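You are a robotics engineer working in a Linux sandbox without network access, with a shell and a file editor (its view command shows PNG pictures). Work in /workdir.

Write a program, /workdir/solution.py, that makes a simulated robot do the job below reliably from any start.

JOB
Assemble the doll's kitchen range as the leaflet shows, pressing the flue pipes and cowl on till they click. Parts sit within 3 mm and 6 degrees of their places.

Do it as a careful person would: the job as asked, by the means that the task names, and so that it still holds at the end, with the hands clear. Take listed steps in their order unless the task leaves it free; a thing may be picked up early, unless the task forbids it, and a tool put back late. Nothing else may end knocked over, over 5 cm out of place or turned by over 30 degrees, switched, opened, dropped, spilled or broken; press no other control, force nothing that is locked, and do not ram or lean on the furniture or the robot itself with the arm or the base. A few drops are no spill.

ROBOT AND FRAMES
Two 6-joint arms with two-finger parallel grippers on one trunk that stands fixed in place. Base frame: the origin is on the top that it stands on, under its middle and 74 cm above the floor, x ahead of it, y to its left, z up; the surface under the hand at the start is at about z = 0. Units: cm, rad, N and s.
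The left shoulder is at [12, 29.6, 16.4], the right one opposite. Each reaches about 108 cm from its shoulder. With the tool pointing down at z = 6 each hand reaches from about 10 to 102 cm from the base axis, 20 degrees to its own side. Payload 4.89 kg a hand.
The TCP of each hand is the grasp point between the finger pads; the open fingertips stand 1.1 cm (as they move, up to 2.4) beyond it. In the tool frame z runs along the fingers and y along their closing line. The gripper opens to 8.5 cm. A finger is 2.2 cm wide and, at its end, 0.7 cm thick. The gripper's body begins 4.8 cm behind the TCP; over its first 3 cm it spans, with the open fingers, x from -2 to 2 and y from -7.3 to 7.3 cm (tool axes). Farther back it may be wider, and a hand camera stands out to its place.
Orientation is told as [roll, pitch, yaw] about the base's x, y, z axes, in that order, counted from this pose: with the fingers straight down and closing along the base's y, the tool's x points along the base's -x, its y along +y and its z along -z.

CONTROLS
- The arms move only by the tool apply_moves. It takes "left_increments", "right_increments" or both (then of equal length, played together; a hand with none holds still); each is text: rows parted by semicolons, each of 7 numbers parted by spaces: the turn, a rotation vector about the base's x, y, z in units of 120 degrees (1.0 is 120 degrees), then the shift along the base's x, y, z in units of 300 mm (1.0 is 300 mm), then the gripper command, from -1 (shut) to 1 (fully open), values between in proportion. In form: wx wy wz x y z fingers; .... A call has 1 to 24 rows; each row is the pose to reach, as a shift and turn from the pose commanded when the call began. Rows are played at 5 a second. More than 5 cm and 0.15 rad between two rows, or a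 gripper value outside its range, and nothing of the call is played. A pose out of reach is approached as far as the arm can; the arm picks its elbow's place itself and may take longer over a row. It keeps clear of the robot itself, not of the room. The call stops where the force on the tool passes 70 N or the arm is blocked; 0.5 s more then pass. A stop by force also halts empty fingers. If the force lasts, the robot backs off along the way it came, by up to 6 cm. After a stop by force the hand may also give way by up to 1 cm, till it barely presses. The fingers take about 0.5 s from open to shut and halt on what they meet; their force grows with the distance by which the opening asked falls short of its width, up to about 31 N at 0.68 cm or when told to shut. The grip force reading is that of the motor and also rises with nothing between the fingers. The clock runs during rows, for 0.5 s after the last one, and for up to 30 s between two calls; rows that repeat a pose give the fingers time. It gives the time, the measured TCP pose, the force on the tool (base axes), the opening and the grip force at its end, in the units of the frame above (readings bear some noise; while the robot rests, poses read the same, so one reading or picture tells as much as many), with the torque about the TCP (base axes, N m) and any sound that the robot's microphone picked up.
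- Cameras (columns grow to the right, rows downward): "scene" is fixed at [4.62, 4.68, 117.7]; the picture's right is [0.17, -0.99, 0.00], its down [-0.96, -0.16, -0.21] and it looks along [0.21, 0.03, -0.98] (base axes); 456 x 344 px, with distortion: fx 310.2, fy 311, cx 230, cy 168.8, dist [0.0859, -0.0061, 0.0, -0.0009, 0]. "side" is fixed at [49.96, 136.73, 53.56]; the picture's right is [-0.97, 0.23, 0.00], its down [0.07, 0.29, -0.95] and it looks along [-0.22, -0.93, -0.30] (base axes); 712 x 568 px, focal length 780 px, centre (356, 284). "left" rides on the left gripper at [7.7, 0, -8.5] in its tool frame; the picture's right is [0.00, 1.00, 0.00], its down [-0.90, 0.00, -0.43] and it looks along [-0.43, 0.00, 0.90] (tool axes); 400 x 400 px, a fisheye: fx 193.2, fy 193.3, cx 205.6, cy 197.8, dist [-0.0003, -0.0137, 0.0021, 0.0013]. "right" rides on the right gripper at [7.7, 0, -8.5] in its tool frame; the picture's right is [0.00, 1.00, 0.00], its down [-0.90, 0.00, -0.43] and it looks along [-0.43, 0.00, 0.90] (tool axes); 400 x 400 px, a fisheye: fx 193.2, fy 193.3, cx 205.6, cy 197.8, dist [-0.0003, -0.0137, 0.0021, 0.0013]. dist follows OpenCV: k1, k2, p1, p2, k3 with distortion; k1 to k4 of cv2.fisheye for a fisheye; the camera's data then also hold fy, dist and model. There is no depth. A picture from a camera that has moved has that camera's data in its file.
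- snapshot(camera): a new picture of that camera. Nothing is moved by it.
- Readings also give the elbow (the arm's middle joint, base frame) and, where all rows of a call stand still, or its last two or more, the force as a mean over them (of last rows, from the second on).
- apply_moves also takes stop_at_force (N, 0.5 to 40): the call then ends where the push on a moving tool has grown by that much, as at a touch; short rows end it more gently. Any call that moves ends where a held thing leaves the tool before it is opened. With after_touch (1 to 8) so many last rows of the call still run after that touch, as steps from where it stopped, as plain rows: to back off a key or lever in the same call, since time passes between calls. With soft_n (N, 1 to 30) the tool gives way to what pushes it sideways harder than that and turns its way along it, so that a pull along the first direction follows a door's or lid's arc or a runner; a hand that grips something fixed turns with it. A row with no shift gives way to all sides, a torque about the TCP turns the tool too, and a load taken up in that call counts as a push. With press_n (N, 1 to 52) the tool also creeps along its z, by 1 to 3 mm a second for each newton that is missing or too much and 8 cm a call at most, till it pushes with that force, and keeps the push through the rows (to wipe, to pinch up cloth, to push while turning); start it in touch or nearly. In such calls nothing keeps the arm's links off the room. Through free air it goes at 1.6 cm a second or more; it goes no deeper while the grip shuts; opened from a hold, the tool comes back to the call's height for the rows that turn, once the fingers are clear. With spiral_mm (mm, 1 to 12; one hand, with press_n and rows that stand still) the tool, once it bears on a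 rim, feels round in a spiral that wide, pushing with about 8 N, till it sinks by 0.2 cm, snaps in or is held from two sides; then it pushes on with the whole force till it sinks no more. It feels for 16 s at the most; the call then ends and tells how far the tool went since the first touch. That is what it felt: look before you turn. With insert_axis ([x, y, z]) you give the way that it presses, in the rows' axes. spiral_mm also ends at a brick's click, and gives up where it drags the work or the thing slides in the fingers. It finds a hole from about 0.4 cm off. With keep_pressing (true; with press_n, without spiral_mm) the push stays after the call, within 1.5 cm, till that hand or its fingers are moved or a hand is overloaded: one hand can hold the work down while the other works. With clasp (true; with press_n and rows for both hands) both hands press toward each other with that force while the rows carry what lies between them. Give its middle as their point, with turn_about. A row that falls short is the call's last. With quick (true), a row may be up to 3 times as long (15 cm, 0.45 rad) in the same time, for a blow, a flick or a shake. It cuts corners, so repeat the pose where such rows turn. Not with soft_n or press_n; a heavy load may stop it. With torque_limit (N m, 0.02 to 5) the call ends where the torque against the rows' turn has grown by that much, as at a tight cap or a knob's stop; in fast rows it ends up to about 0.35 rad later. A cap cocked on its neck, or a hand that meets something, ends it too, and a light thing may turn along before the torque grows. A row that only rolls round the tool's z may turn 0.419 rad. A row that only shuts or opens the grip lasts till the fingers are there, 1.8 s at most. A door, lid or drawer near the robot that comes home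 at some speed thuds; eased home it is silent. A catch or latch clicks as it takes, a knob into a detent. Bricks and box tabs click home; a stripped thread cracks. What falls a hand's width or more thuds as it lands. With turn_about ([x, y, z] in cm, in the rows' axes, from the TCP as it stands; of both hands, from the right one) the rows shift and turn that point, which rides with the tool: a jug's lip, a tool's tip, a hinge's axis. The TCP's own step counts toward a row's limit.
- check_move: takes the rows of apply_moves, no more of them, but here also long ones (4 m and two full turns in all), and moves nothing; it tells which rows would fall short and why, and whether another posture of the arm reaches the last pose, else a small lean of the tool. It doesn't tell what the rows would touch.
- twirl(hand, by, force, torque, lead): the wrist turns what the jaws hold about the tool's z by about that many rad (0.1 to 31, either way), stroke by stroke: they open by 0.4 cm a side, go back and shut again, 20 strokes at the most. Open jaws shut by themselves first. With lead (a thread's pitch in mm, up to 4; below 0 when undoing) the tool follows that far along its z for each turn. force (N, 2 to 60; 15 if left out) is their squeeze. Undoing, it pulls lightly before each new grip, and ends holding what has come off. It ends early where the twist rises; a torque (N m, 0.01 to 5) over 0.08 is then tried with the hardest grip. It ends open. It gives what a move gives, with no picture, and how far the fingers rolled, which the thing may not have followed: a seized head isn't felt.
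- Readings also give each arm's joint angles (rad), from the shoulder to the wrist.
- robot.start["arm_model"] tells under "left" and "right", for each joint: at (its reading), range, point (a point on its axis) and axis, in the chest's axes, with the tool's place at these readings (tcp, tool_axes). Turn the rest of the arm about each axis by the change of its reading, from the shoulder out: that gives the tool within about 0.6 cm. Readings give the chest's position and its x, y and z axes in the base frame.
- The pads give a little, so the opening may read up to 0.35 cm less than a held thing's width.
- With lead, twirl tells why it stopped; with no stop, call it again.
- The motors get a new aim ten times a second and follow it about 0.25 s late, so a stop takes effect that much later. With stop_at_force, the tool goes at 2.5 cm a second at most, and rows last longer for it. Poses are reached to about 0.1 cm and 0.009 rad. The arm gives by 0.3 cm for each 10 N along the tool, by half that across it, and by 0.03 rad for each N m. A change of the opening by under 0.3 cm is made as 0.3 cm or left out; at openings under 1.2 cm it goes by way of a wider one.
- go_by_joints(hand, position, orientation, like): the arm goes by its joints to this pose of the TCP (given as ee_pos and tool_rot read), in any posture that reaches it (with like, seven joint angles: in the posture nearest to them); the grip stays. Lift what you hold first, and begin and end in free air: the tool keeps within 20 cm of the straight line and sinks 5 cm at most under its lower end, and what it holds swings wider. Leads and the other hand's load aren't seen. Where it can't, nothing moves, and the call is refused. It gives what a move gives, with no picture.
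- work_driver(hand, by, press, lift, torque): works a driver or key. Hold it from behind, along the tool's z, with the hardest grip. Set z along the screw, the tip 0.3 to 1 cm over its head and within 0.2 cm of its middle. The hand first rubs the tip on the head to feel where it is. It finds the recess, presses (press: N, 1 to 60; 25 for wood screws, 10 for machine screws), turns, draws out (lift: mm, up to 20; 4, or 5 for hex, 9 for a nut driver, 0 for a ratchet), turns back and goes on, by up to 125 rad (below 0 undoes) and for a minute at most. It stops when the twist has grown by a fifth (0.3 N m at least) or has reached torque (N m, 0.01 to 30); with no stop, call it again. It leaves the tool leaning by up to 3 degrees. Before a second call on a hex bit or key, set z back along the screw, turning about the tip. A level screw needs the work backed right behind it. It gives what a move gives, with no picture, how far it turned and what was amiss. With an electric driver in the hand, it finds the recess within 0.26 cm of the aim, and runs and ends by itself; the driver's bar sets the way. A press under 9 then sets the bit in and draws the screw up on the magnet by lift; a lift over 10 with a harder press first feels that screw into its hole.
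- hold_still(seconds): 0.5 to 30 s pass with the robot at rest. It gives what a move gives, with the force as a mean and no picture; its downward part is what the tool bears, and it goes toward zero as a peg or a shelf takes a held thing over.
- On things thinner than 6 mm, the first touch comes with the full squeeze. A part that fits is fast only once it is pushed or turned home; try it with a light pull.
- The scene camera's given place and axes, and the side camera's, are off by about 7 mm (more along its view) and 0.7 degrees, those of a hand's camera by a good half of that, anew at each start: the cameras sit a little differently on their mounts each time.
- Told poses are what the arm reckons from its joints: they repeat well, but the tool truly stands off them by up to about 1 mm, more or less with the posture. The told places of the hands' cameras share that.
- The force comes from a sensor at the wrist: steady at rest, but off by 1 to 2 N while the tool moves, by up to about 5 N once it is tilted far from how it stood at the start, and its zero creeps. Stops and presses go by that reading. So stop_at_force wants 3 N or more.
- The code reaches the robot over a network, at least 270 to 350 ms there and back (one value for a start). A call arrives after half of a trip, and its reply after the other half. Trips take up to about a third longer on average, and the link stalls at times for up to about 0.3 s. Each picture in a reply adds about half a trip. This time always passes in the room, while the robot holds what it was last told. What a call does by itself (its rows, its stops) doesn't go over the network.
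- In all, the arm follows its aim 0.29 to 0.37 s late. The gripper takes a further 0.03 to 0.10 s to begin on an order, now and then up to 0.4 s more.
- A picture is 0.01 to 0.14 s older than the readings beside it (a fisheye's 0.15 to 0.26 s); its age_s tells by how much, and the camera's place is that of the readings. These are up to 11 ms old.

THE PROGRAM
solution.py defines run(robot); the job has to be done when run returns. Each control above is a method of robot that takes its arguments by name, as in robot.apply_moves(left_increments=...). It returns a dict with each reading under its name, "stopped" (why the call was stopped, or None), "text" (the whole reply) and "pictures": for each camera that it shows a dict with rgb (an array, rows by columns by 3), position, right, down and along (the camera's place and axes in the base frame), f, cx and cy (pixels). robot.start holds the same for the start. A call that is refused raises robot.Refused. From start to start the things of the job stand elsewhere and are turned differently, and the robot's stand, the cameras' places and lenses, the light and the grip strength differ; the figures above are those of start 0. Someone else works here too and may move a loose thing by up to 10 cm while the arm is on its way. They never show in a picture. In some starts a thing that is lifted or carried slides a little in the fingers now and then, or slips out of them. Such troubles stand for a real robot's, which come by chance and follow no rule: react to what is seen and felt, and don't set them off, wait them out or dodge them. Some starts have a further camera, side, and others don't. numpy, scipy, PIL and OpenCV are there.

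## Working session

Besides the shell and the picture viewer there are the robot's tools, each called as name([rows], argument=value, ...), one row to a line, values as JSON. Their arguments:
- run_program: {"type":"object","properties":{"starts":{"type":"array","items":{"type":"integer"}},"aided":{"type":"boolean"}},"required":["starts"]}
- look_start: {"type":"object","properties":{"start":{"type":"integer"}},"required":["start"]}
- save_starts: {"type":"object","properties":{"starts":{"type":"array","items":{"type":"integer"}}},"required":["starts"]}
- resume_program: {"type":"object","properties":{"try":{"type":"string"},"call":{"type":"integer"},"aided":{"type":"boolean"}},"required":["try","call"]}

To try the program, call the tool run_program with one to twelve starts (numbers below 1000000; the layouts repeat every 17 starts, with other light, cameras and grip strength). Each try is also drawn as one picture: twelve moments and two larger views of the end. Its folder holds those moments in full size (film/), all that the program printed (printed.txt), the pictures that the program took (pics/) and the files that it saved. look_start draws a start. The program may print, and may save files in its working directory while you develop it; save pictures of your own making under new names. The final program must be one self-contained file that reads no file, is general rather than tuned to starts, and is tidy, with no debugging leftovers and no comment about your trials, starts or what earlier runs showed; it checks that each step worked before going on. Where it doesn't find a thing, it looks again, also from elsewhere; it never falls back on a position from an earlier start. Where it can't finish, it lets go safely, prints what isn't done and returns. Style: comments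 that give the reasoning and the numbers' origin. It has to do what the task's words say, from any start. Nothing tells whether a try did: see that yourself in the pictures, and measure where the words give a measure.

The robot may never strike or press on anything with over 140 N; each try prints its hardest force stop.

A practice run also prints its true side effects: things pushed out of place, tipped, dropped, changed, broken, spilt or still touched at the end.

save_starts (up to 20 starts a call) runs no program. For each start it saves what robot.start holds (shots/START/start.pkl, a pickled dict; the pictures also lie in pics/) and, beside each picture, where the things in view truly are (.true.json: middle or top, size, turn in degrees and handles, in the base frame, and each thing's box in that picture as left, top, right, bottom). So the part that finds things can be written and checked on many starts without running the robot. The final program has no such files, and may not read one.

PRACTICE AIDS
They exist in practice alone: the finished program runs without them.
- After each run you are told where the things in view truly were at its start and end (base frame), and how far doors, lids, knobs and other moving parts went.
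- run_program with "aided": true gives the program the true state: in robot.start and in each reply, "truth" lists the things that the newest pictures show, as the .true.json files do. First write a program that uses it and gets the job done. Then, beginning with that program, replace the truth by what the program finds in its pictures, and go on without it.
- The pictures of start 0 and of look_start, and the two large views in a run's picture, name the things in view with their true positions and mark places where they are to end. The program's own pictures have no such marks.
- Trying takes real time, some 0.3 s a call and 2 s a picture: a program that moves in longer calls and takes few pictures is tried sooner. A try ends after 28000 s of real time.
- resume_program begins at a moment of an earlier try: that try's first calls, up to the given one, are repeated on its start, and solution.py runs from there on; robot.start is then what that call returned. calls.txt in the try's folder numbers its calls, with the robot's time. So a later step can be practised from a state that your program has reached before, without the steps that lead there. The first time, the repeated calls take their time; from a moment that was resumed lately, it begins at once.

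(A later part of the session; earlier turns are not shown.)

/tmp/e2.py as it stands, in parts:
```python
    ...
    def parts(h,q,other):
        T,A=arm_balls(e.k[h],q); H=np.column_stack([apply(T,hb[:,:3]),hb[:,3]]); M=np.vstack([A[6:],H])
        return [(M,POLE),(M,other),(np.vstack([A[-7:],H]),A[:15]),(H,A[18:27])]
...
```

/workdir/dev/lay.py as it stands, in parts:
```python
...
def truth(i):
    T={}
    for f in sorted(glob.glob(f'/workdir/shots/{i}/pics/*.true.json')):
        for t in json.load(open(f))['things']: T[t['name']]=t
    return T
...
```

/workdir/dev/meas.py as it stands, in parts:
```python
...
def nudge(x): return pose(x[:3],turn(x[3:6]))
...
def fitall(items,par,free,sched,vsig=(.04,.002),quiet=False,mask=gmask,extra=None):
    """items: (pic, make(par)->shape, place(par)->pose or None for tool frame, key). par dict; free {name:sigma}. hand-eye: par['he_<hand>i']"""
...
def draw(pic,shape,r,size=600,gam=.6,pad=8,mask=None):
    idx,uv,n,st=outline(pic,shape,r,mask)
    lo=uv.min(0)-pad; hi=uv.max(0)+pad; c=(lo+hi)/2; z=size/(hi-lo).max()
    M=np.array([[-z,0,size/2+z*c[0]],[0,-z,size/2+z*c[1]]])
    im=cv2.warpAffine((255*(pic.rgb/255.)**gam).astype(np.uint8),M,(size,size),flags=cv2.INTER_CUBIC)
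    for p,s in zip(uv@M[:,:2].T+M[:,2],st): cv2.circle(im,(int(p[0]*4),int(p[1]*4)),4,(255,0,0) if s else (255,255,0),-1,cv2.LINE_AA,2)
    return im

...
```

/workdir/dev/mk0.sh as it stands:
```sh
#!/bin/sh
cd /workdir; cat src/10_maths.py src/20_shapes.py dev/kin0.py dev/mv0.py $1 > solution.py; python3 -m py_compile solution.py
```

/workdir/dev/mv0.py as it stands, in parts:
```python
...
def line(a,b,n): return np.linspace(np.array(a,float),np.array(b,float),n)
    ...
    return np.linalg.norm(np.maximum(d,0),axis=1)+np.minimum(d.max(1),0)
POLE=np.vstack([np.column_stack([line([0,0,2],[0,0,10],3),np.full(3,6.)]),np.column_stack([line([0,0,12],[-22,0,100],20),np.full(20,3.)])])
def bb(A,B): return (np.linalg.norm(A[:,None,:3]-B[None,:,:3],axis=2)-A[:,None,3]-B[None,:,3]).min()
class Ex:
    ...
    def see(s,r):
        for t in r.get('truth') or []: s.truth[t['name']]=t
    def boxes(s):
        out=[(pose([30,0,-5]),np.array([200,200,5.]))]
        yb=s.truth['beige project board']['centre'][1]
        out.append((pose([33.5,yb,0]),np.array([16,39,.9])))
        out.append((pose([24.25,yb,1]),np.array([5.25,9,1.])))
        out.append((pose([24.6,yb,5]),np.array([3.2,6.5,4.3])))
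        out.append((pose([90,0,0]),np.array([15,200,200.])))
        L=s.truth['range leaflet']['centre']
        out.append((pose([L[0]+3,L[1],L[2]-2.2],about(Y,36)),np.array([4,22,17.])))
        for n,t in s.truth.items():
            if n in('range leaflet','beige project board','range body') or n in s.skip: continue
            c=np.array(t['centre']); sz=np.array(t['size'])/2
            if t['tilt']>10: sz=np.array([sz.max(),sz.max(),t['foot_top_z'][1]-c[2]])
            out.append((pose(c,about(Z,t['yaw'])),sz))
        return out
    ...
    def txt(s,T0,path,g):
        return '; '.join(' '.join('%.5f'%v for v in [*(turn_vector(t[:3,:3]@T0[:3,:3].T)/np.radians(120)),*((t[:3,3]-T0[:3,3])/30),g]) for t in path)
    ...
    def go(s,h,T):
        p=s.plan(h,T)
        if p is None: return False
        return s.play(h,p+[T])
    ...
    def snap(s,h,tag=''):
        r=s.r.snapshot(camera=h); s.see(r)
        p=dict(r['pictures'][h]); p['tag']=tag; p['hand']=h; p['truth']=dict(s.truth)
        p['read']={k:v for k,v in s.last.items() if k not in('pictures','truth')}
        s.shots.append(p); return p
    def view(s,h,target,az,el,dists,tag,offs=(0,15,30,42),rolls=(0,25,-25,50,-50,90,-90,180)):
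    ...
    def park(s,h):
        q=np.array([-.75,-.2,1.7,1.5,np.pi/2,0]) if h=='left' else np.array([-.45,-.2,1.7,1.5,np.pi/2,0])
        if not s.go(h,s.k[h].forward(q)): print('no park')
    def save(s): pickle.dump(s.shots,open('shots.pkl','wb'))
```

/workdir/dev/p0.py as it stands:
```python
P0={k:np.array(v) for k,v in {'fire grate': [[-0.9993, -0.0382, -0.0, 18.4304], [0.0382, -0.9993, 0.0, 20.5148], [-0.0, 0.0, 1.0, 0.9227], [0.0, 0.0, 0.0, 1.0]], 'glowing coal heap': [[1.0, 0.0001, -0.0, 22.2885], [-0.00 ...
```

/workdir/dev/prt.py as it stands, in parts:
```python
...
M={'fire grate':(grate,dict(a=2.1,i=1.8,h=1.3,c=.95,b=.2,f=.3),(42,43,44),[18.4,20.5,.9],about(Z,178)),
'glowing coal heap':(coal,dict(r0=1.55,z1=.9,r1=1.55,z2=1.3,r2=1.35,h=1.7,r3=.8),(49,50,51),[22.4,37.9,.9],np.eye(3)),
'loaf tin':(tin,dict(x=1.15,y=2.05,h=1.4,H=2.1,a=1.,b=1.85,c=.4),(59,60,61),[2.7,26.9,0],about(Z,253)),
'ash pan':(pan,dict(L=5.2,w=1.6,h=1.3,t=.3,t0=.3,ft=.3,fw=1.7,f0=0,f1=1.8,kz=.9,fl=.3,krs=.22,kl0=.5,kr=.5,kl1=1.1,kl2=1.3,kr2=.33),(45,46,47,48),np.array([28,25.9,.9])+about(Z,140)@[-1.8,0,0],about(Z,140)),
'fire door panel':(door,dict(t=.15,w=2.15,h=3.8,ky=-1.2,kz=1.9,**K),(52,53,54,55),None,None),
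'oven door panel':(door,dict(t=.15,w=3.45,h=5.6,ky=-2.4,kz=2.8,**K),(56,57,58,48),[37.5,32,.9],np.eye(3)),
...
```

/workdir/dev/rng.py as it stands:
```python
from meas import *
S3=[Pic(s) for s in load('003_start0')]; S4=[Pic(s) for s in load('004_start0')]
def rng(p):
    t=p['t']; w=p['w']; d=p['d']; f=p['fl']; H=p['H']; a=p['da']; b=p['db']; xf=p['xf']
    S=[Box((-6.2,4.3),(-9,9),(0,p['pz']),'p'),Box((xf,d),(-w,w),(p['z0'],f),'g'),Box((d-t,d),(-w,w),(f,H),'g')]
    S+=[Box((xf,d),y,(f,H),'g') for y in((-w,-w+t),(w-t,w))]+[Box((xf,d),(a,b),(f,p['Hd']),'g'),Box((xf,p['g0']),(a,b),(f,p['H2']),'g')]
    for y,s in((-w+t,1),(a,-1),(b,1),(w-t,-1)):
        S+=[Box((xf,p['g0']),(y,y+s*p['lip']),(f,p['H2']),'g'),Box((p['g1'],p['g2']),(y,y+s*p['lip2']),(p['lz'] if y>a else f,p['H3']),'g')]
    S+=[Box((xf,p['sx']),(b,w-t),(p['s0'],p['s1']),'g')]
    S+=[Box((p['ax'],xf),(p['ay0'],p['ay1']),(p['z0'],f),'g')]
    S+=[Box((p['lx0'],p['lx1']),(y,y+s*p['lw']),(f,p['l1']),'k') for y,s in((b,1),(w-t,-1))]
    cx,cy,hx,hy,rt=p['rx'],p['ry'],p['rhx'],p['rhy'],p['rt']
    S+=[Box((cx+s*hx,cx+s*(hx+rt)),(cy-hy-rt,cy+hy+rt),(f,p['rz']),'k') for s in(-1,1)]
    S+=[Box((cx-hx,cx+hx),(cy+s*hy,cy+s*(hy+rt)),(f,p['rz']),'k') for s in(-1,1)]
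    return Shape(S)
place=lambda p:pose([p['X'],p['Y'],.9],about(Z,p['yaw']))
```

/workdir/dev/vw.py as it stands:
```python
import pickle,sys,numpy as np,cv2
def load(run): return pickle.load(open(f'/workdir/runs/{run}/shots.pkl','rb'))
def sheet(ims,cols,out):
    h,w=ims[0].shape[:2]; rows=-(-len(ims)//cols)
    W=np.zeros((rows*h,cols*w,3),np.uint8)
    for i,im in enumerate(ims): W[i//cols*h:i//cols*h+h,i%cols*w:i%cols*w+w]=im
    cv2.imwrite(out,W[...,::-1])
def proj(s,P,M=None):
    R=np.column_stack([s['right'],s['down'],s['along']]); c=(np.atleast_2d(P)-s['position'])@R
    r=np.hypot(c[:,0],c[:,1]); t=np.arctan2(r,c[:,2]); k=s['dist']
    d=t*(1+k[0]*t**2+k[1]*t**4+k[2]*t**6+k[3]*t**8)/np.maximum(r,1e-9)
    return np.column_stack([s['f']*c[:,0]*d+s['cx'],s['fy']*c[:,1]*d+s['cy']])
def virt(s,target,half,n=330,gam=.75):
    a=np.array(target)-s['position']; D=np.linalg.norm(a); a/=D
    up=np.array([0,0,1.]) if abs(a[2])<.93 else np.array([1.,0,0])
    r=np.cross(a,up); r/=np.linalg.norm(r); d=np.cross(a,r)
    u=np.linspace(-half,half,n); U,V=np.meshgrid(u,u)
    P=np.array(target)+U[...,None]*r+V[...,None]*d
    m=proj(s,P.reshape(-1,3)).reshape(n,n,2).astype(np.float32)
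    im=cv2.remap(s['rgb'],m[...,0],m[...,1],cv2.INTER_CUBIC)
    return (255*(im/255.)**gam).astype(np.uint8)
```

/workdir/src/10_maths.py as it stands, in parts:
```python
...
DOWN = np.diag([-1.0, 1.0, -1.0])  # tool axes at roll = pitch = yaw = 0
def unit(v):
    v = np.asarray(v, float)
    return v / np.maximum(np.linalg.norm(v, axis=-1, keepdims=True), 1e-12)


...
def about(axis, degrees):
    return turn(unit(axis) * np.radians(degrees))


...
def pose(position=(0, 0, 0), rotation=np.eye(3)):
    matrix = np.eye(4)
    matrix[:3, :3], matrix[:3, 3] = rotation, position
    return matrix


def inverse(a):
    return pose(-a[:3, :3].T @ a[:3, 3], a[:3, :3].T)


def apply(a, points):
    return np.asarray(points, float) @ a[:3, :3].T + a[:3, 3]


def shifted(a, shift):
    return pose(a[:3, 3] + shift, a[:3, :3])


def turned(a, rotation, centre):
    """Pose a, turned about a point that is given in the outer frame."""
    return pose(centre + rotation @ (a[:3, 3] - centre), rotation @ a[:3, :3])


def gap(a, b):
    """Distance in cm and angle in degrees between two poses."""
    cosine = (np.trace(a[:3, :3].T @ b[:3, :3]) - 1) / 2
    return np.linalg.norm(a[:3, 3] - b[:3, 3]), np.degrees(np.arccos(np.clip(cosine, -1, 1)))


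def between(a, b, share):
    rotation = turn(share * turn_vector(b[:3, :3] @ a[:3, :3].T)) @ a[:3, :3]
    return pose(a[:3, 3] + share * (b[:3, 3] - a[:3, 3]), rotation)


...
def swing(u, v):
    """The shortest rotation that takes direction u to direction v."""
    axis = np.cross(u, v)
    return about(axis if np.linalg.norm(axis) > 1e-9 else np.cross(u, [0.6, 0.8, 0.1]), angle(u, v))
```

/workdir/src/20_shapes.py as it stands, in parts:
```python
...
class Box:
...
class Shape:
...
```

```bash
cd /workdir && python3 - <<'E'
s=open('dev/mv0.py').read()
s=s.replace("        L=s.truth['range leaflet']","        out.append((pose([0,-71,0]),np.array([200,10,200.]))); out.append((pose([96,0,118]),np.array([50,200,50.])))\n        L=s.truth['range leaflet']")
s=s.replace("np.full(3,6.)]),np.column_stack([line([0,0,12],[-22,0,100],20),np.full(20,3.)])","np.full(3,4.5)]),np.column_stack([line([0,0,8],[-18,0,100],30),np.full(30,1.5)])")
s+='''
    def say(s,h,tag):
        r=s.last; print(tag,'pos',np.round(s.T(h)[:3,3],2),'w',r[h+'_width'],'gf',r[h+'_grip_force'],'F',r[h+'_ft_force'],r['stopped'] and r['stopped'][:60],[l for l in r['text'].split('\\n') if 'sound' in l or 'heard' in l])
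    def lin(s,h,T,step=2.,**kw):
        T0=s.T(h); d,w=gap(T0,T); n=min(22,int(max(1,np.ceil(d/step),np.ceil(w/6))))
        s.last=s.r.apply_moves(**{h+'_increments':s.txt(T0,[between(T0,T,i/n) for i in range(1,n+1)]+[T]*(0 if kw else 1),s.g[h])},**kw); s.see(s.last)
    def opening(s,h,w):
        s.g[h]=min(1,max(-1,w/4.26-1)); s.last=s.r.apply_moves(**{h+'_increments':'; '.join(['0 0 0 0 0 0 %.4f'%s.g[h]]*2)}); s.see(s.last)
def tipz(w): return -7.75+np.sqrt(5.749**2-(w/2-.57)**2)+4.45
def down(yaw): return about(Z,yaw)@DOWN
'''
open('dev/mv0.py','w').write(s)
E
cat dev/p0.py > /tmp/e3.py; cat >> /tmp/e3.py <<'E'
import traceback
def run(robot):
    e=Ex(robot); np.set_printoptions(suppress=True,precision=2,linewidth=150)
    def fingers():
        h='right'; e.opening(h,1.); w=e.last['right_width']; wall=25.19+2.5; y=6.96-2.4
        e.go(h,pose([wall-2,y,14],down(90)))
        # lateral touch: where the finger's tip meets the back wall
        for off in(.6,.75,.9,1.1,1.3,1.5,1.8,2.2,2.6,3.):
            T=pose([wall-off-w/2,y,9.3+tipz(w)+.4],down(90)); e.lin(h,T); e.lin(h,T)
            e.lin(h,shifted(T,-5.4*Z),.25,stop_at_force=4); M=e.T(h)
            print('off %.2f tip below top %.2f'%(wall-M[0,3]-w/2,9.3-M[2,3]+tipz(w)),e.last['right_ft_force'],e.last['stopped'] and 'stop'); e.lin(h,T)
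        e.opening(h,0); w=0; e.lin(h,pose([wall-2,y,14],down(0)))
        for off in(1.,1.25,1.6,1.9):
            T=pose([wall-off,y,9.3+tipz(w)+.4],down(0)); e.lin(h,T); e.lin(h,T)
            e.lin(h,shifted(T,-5.4*Z),.25,stop_at_force=4); M=e.T(h)
            print('xoff %.2f tip below top %.2f'%(wall-M[0,3],9.3-M[2,3]+tipz(w)),e.last['right_ft_force'],e.last['stopped'] and 'stop'); e.lin(h,T)
        e.lin(h,shifted(T,6*Z))
    def widths(h,n,yaw,op,hs,w0):
        c=P0[n][:3,3].copy(); c[2]=.9 if c[2]>.5 else 0; e.opening(h,op)
        if not e.go(h,pose(c+9*Z,down(yaw))): print('cannot',n); return
        for z in hs:
            e.lin(h,pose(c+(z+tipz(w0))*Z,down(yaw))); e.opening(h,0); w=e.last[h+'_width']
            print(n,'tip height %.2f'%(e.T(h)[2,3]-tipz(w)-c[2]),'width',w,e.last[h+'_ft_force']); e.opening(h,op)
        e.lin(h,pose(c+9*Z,down(yaw)))
    def right():
        h='right'
        widths(h,'flue cowl',0,3.5,(1.8,1.5,1.25,.9,.3),2)
        widths(h,'tiny kettle',-38+90,4.5,(3.7,3.,2.5,2.,1.),2)
        widths(h,'stew pot',-104,5.,(2.35,1.8,.8),3)
        widths(h,'hotplate cover',0,2.5,(1.9,1.5,1.),1.2)
    def left():
        h='left'; e.park('right')
        widths(h,'glowing coal heap',90,4.6,(1.55,1.4,1.2,1.0,.8,.5),2.8)
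    def hob():
        h='left'; c=P0['hob plate'][:3,3]; e.opening(h,7); e.go(h,pose(c+9*Z,down(90)))
        G=pose([c[0],c[1],.9+.25+tipz(5.8)],down(90)); e.lin(h,G); e.opening(h,0); e.say(h,'hob'); e.snap(h,'hob in hand')
        e.lin(h,shifted(G,20*Z)); U=pose([34,16,24],about(X,-60)@down(90)); e.lin(h,U); e.say(h,'hob up'); c2=U[:3,3]+1.5*U[:3,2]
        for az,el in((-90,0),(-120,10)): e.view('right',c2,az,el,(16,20,24),'hob under',offs=(30,42,15,0))
        e.park('right'); e.lin(h,shifted(G,20*Z)); e.lin(h,shifted(G,1*Z)); e.lin(h,shifted(G,-.2*Z),.2,stop_at_force=4); e.say(h,'hob down'); e.opening(h,7); e.lin(h,shifted(G,9*Z))
    def door():
        h='left'; D=P0['fire door panel']; top=D[:3,2]; y=unit(np.cross(Z,top)); z=unit(-Z-top*[1,1,0])
        for s in(1,-1):
            R=np.column_stack([np.cross(s*y,z),s*y,z])
            if R[2,0]>0: break
        mid=apply(D,[0,0,3.8-.5]); mid[2]=.9+.05
        def at(w): return pose(mid-tipz(w)*z+1.1*R[:,0],R)
        G=at(4.2); e.opening(h,5.2); print('door go',e.go(h,shifted(G,8*Z)),R)
        e.lin(h,shifted(G,1*Z)); e.snap(h,'door before'); e.lin(h,shifted(G,-.6*Z),.1,stop_at_force=3); e.say(h,'door touch'); print(G[:3,3])
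        e.lin(h,shifted(e.T(h),.05*Z)); e.lin(h,G); e.say(h,'door at'); e.opening(h,0); e.say(h,'door shut'); e.snap(h,'door shut')
        e.lin(h,shifted(G,6*Z)); e.say(h,'door up'); e.snap(h,'door up')
        U=turned(shifted(G,12*Z),swing(top,Z),mid+12*Z); e.lin(h,U); e.say(h,'door upright'); e.snap(h,'door upright')
        e.last=robot.hold_still(seconds=10); e.say(h,'door later'); e.snap(h,'door later')
        e.lin(h,shifted(G,6*Z)); e.lin(h,shifted(G,.2*Z)); e.opening(h,5.2); e.lin(h,shifted(G,8*Z))
    for f in(fingers,right,left,hob,door):
        try: f()
        except Exception: traceback.print_exc(file=__import__('sys').stdout)
    e.save()
E
dev/mk0.sh /tmp/e3.py
```

```text
(no output)
```

run_program(starts=[0], aided=true)

```text
start 0: the program ran to its end; ended at 303 s after 146 calls; force stops 1, the hardest at 70 N; side effects: none; picture: runs/007_start0/film.png
truly, at the start (base frame, cm): fire grate middle [18.4, 20.5, 1.6], turned 178.0 degrees; glowing coal heap middle [22.4, 37.9, 1.8], turned -165.0 degrees; loaf tin middle [2.7, 26.9, 1.1], turned 163.0 degrees; ash pan middle [28.0, 25.9, 1.8], turned 50.0 degrees; fire door panel middle [38.3, 39.8, 1.3], turned -114.0 degrees; oven door panel middle [37.0, 32.0, 3.7], turned -90.0 degrees; hob plate middle [39.1, 19.5, 1.9], turned -90.0 degrees; hotplate cover middle [10.4, -16.1, 1.1], turned 139.0 degrees; stew pot middle [23.2, -30.3, 2.2], turned 165.0 degrees; stew pot lid middle [9.9, 10.8, 1.0], turned -76.0 degrees; tiny kettle middle [43.6, 5.9, 3.0], turned -128.0 degrees; long flue pipe middle [38.9, -2.9, 1.7], turned -162.0 degrees; brass flue pipe middle [34.7, -16.2, 1.7], turned -116.0 degrees; flue cowl middle [41.4, -13.8, 2.0], turned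 -12.0 degrees; range leaflet middle [61.4, 2.4, 13.3], turned -90.0 degrees; beige project board middle [33.5, 7.0, 1.1], turned -90.0 degrees
truly, at the end (base frame, cm): fire grate middle [19.0, 22.4, 1.6], turned 179.0 degrees; glowing coal heap middle [22.6, 39.9, 1.8], turned -164.0 degrees; loaf tin middle [2.7, 26.9, 1.1], turned 163.0 degrees; ash pan middle [28.4, 27.9, 1.8], turned 51.0 degrees; fire door panel middle [38.5, 42.1, 1.3], turned -113.0 degrees; oven door panel middle [37.3, 34.3, 3.7], turned -89.0 degrees; hob plate middle [39.7, 21.9, 1.9], turned -89.0 degrees; hotplate cover middle [10.4, -16.1, 1.1], turned 139.0 degrees; stew pot middle [24.8, -28.3, 2.2], turned 166.0 degrees; stew pot lid middle [9.9, 10.8, 1.0], turned -76.0 degrees; tiny kettle middle [44.5, 8.3, 3.0], turned -127.0 degrees; long flue pipe middle [39.9, -0.7, 1.7], turned -161.0 degrees; brass flue pipe middle [35.9, -14.1, 1.7], turned -115.0 degrees; flue cowl middle [39.0, -10.6, 1.8], turned 33.0 degrees; range body middle [25.1, 9.0, 5.1], turned -89.0 degrees; beige project board middle [34.3, 9.2, 1.1], turned -89.0 degrees
off 0.56 tip below top 0.08 [0.0, -1.7, 1.5] stop
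off 0.73 tip below top 0.60 [-0.4, -0.4, 1.0] stop
off 0.91 tip below top 0.63 [-1.5, -0.1, 0.4] stop
off 1.07 tip below top 0.65 [0.4, 0.4, 0.7] stop
off 1.31 tip below top 1.01 [-0.8, 0.0, 0.6] stop
off 1.48 tip below top 3.80 [-1.1, -0.4, -0.5] stop
off 1.78 tip below top 4.00 [-0.7, -0.5, 0.1] stop
off 2.21 tip below top 4.24 [-1.1, -0.2, -0.1] stop
off 2.59 tip below top 4.43 [-1.0, -0.6, 0.8] stop
off 3.02 tip below top 4.65 [-1.6, 0.1, -0.1] stop
xoff 0.95 tip below top 0.05 [0.0, -0.3, 0.8] stop
xoff 1.35 tip below top 4.25 [-1.2, -0.7, -0.2] stop
xoff 1.59 tip below top 4.92 [-0.7, -0.4, -0.4] None
xoff 1.91 tip below top 4.99 [-0.7, -0.2, -0.2] None
flue cowl tip height 2.05 width 0.0 [-1.3, -0.8, 5.1]
flue cowl tip height 2.01 width 0.0 [-1.9, -3.8, 18.0]
flue cowl tip height 2.05 width 0.0 [-2.7, -11.0, 39.9]
flue cowl tip height -0.03 width 2.33 [-0.8, -0.7, 2.8]
flue cowl tip height 0.27 width 0.0 [-0.8, 0.8, -0.2]
tiny kettle tip height 3.99 width 0.0 [-1.4, -1.2, 7.2]
tiny kettle tip height 2.82 width 0.4 [0.2, -0.4, 0.7]
tiny kettle tip height 2.64 width 0.48 [-0.7, -0.1, 4.7]
tiny kettle tip height 1.91 width 2.71 [-0.3, -0.4, 2.5]
tiny kettle tip height 1.16 width 3.19 [-0.6, -0.2, 0.3]
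stew pot tip height 3.25 width 0.0 [-0.1, -0.5, 1.3]
stew pot tip height 3.25 width 0.0 [-0.4, -0.4, 1.3]
stew pot tip height 3.24 width 0.0 [-0.5, -0.8, 1.4]
cannot hotplate cover
no park
cannot glowing coal heap
hob pos [39.04 19.41  3.12] w 5.8 gf 30.7 F [-0.6, 0.1, 0.2] None []
hob up pos [33.99 15.98 23.98] w 5.8 gf 30.6 F [-0.4, -0.8, -5.1] None []
no park
hob down pos [39.04 19.5   3.16] w 5.8 gf 30.5 F [-0.4, -0.1, -1.6] stopped in row 7 (left hand): the force on the tool changed  []
door go False [[ 0.64 -0.41  0.64]
 [-0.29 -0.91 -0.29]
 [ 0.71  0.   -0.71]]
door touch pos [37.56 31.09  7.88] w 5.24 gf 0.0 F [-0.5, -1.8, -0.8] None []
[36.32 40.87  3.31]
door at pos [37.56 31.09  7.88] w 5.24 gf 0.0 F [-0.6, -1.5, -0.7] None []
door shut pos [37.4  31.02  7.87] w 1.96 gf 31.2 F [-7.5, -3.0, 1.9] None []
door up pos [37.43 31.02  7.89] w 1.96 gf 30.8 F [-8.1, -0.4, 1.5] None []
door upright pos [38.46 35.07 10.56] w 0.0 gf 24.3 F [-0.4, 0.0, 0.0] stopped in row 7 (left hand): the held thing left the tool;  []
door later pos [38.46 35.07 10.55] w 0.0 gf 24.5 F [-0.3, 0.2, 0.1] None []
```

```bash
cd /workdir; head -5 runs/007_start0/printed.txt; ls runs/007_start0/film; sed -n 1,75p runs/007_start0/calls.txt | tr '\n' ';' | sed 's/apply_moves//g'; python3 -c "
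import cv2,glob,numpy as np
f=sorted(glob.glob('runs/007_start0/film/*.png')); ims=[cv2.imread(x) for x in f]; print(ims[0].shape)
ims=[cv2.resize(i[100:250,130:350],None,fx=1.5,fy=1.5) for i in ims]
cv2.imwrite('/tmp/a.png',np.vstack([np.hstack(ims[k:k+4]) for k in (0,4,8)]))"
```

```text
off 0.56 tip below top 0.08 [0.0, -1.7, 1.5] stop
off 0.73 tip below top 0.60 [-0.4, -0.4, 1.0] stop
off 0.91 tip below top 0.63 [-1.5, -0.1, 0.4] stop
off 1.07 tip below top 0.65 [0.4, 0.4, 0.7] stop
off 1.31 tip below top 1.01 [-0.8, 0.0, 0.6] stop
00_0s.png
01_17s.png
02_37s.png
03_56s.png
04_87s.png
05_109s.png
06_137s.png
07_164s.png
08_196s.png
09_219s.png
10_265s.png
11_303s.png
1 1.7 s ;2 5.4 s ;3 7.0 s ;4 8.5 s ;5 10.4 s ;6 11.8 s ;7 13.3 s ;8 14.7 s ;9 17.0 s ;10 18.4 s ;11 19.9 s ;12 21.4 s ;13 23.5 s ;14 25.0 s ;15 26.4 s ;16 27.9 s ;17 30.1 s ;18 31.6 s ;19 33.1 s ;20 34.6 s ;21 37.1 s ;22 38.8 s ;23 40.3 s ;24 41.8 s ;25 46.5 s ;26 48.4 s ;27 49.9 s ;28 51.4 s ;29 56.3 s ;30 58.2 s ;31 59.6 s ;32 61.1 s ;33 66.3 s ;34 68.1 s ;35 69.7 s ;36 71.1 s ;37 76.4 s ;38 78.3 s ;39 79.7 s ;40 81.1 s ;41 86.7 s ;42 88.5 s ;43 90.2 s ;44 94.5 s ;45 96.1 s ;46 97.6 s ;47 99.3 s ;48 100.8 s ;49 102.3 s ;50 103.7 s ;51 108.9 s ;52 110.7 s ;53 112.2 s ;54 113.7 s ;55 119.1 s ;56 120.9 s ;57 122.5 s ;58 123.9 s ;59 129.4 s ;60 131.3 s ;61 133.2 s ;62 134.9 s ;63 137.4 s ;64 139.3 s ;65 141.2 s ;66 143.5 s ;67 145.0 s ;68 146.7 s ;69 149.1 s ;70 150.6 s ;71 152.2 s ;72 154.8 s ;73 156.3 s ;74 157.9 s ;75 159.6 s ;(400, 640, 3)
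```

View /tmp/a.png

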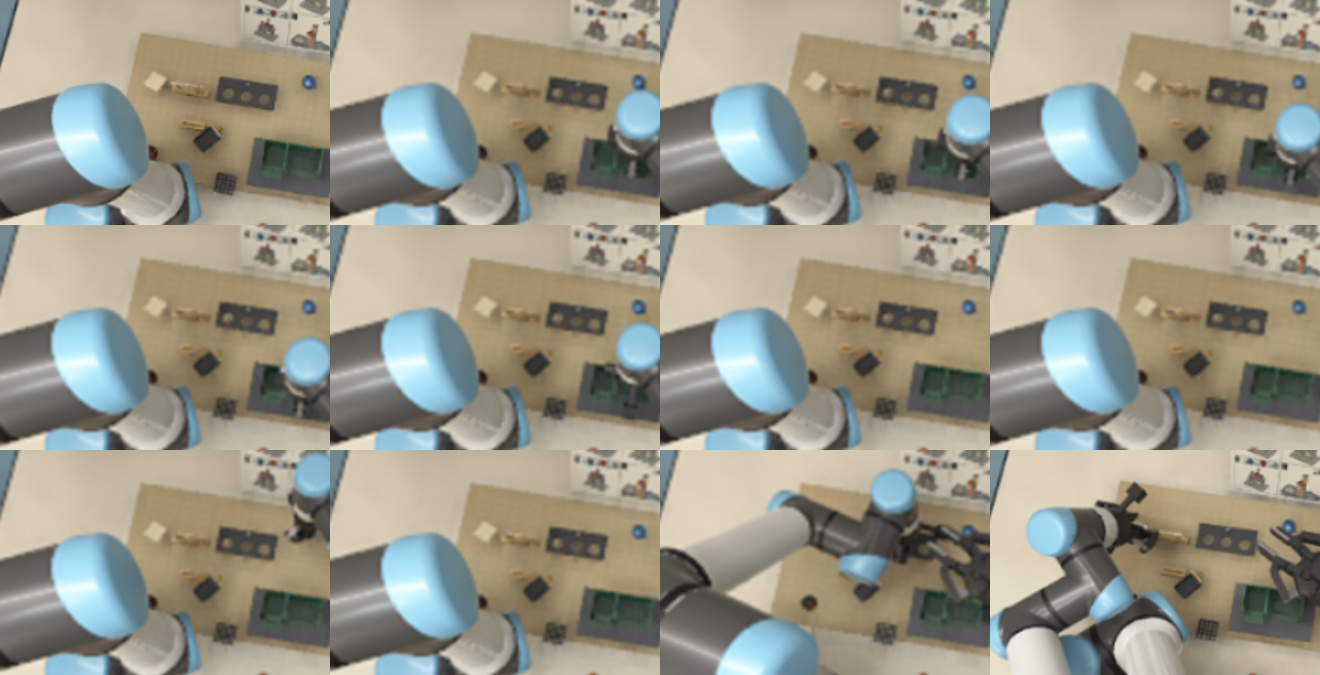

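```bash
cd /workdir
cat > /tmp/v.py <<'E'
from vw import *
S=load('007_start0'); print([(s['tag'],np.round(s['position'],1)) for s in S])
U=[s for s in S if 'under' in s['tag']]
ims=[virt(s,[34,14.7,23.3],8,500,.45) for s in U]+[cv2.resize(S[0]['rgb'],(500,500))]
sheet(ims,3,'/tmp/a.png')
E
./py /tmp/v.py
```

```text
[('hob in hand', array([39. , 11.7, 11.6])), ('hob under az-90 el0 d16', array([33.9, -1.4, 23.2])), ('hob under az-120 el10 d16', array([26.1,  1.1, 26. ])), ('door before', array([38.6, 27.5, 18.7])), ('door shut', array([38.4, 27.4, 18.8])), ('door up', array([38.4, 27.4, 18.8])), ('door upright', array([45. , 29.3, 18. ])), ('door later', array([45. , 29.3, 18. ]))]
```

View /tmp/a.png

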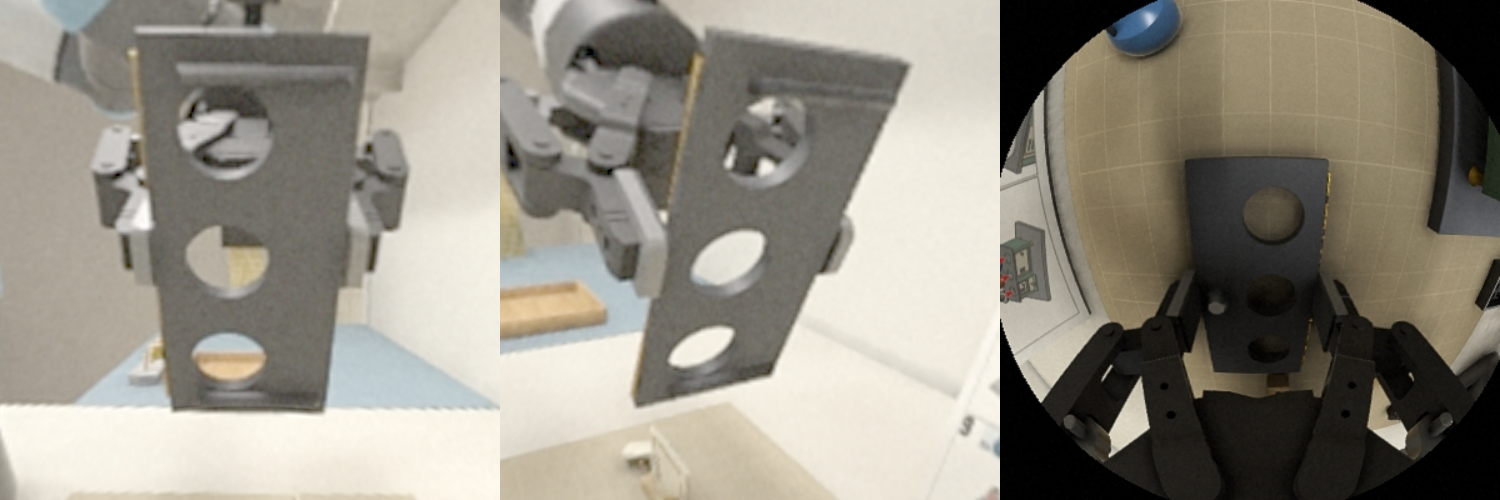

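```bash
cd /workdir && cat > /tmp/v.py <<'E'
from prt import *
from vw import proj
S=load('007_start0'); U=[Pic(s) for s in S if 'under' in s['tag']]
base=pickle.load(open('dev/par0.pkl','rb')); r=U[0].d['read']
T=pose(r['left_ee_pos'],Rotation.from_euler('xyz',r['left_tool_rot']).as_matrix()@DOWN)
G=pose([39.04,19.41,3.12],about(Z,90)@DOWN); H=T@inverse(G)@pose([39.05,19.47,.9])
d=M['hob plate'][1]|pickle.load(open('dev/parts.pkl','rb'))['hob plate']
pl=lambda p:H@nudge(np.array([p[k+'_'] for k in 'xyzabc']))
par={**d,**base,'d':2.9,'w':6.6,**{k+'_':0 for k in 'xyzabc'}}
par=fitall([(P,hob,pl) for P in U],par,dict(x_=.3,y_=.3,z_=.3,a_=.03,b_=.03,c_=.03),[6,5,4,3,3,2],mask=None)
ims=[]
for P in U:
  for z in (0,.5):
    ys,xs=np.meshgrid(np.arange(7,-7,-.02),np.arange(3.3,-3.3,-.02)); Q=np.stack([xs,ys,0*xs+z],-1).reshape(-1,3)
    m=P.px(apply(rel(P,pl,par),Q)).reshape(*xs.shape,2).astype(np.float32); im=cv2.remap(P.rgb,m[...,0],m[...,1],cv2.INTER_CUBIC).astype(float)
    im=np.clip((im-10)*5,0,255).astype(np.uint8)
    for y in range(-6,7): im[::8,int((7-y)*50)]=(255,0,0)
    for x in range(-3,4): im[int((3.3-x)*50),::8]=(255,0,0)
    ims.append(im)
sheet(ims,2,'/tmp/a.png')
E
./py /tmp/v.py
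```

```text
med res 0.34 x_=-0.115(0.04) y_=0.001(0.03) z_=-0.664(0.04) a_=0.018 b_=0.016 c_=0.002
```

View /tmp/a.png

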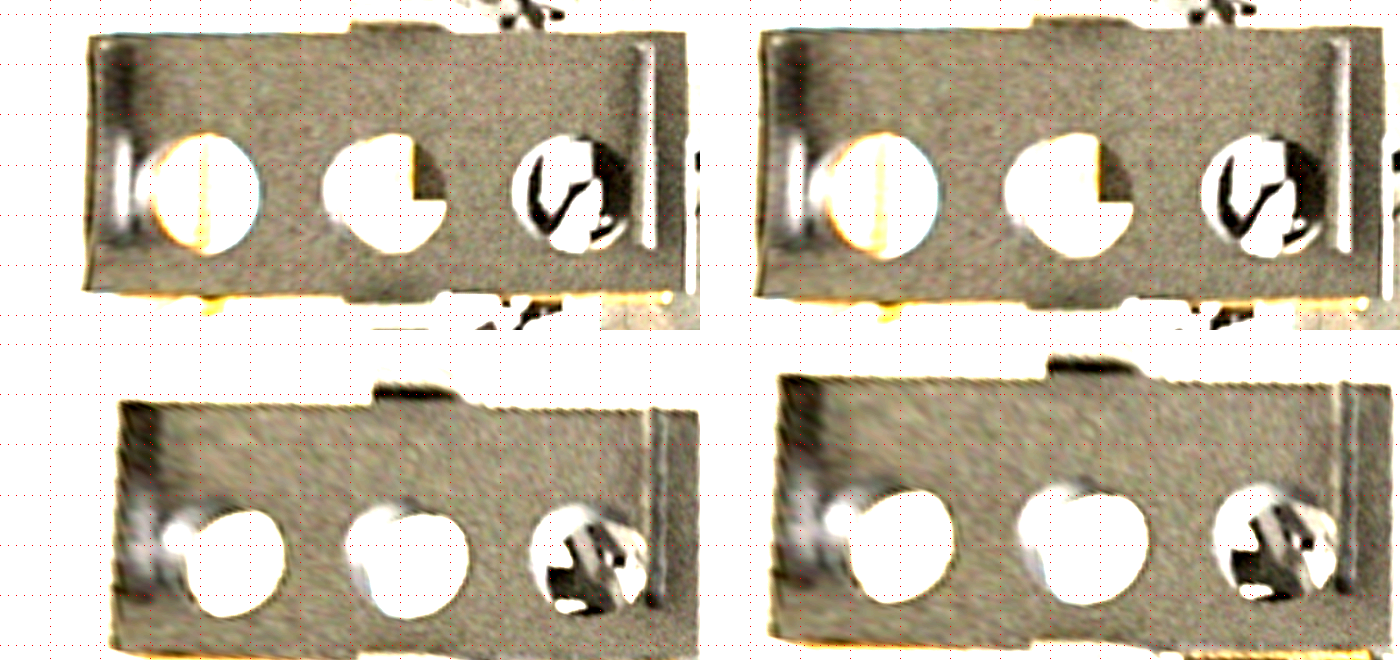

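```bash
cd /workdir && cat > /tmp/v2.py <<'E'
exec(open('/tmp/v.py').read().split("par=fitall")[0])
def hob2(p):
    s=hob(p); return Shape(s.solids+[Box((p['r0'],p['r1']),(k*p['ry0'],k*p['ry1']),(0,p['z0']),'r') for k in(-1,1)],s.holes)
par.update(r0=-1.9,r1=2.45,ry0=5.5,ry1=5.8,z0=.45,z1=1.05)
best=None
for z in(0,.5,1,1.5):
    for P in U: P.v=np.zeros(6)
    p=fitall([(P,hob,pl) for P in U],{**par,'z_':z},dict(x_=.3,y_=.3,z_=.3,a_=.03,b_=.03,c_=.03),[8,6,5,4,3,3,2],mask=None)
    if z==.5: best=p
par=fitall([(P,hob2,pl) for P in U],best,dict(x_=.3,y_=.3,z_=.3,a_=.03,b_=.03,c_=.03,r0=.1,r1=.1,ry0=.1,ry1=.1),[3,3,2,2],mask=None)
ims=[]
for P in U:
    P.rgb=np.clip((P.rgb-10.)*4,0,255); ims.append(draw(P,hob2(par),rel(P,pl,par),700,1))
sheet(ims,2,'/tmp/a.png')
E
./py /tmp/v2.py
```

```text
med res 0.32 x_=0.035(0.04) y_=0.026(0.03) z_=0.002(0.03) a_=0.007 b_=-0.003 c_=-0.001
med res 0.31 x_=0.028(0.04) y_=0.026(0.03) z_=0.005(0.03) a_=0.007 b_=-0.001 c_=-0.001
med res 0.64 x_=-0.130(0.04) y_=0.150(0.03) z_=0.729(0.04) a_=0.036 b_=0.023 c_=-0.002
med res 0.53 x_=0.038(0.04) y_=0.251(0.04) z_=1.605(0.04) a_=-0.009 b_=0.066 c_=-0.015
med res 0.36 x_=0.035(0.04) y_=0.006(0.03) z_=-0.033(0.03) a_=0.009 b_=-0.010 c_=-0.001 r0=-1.856(0.02) r1=2.419(0.02) ry0=5.497 ry1=5.757
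```

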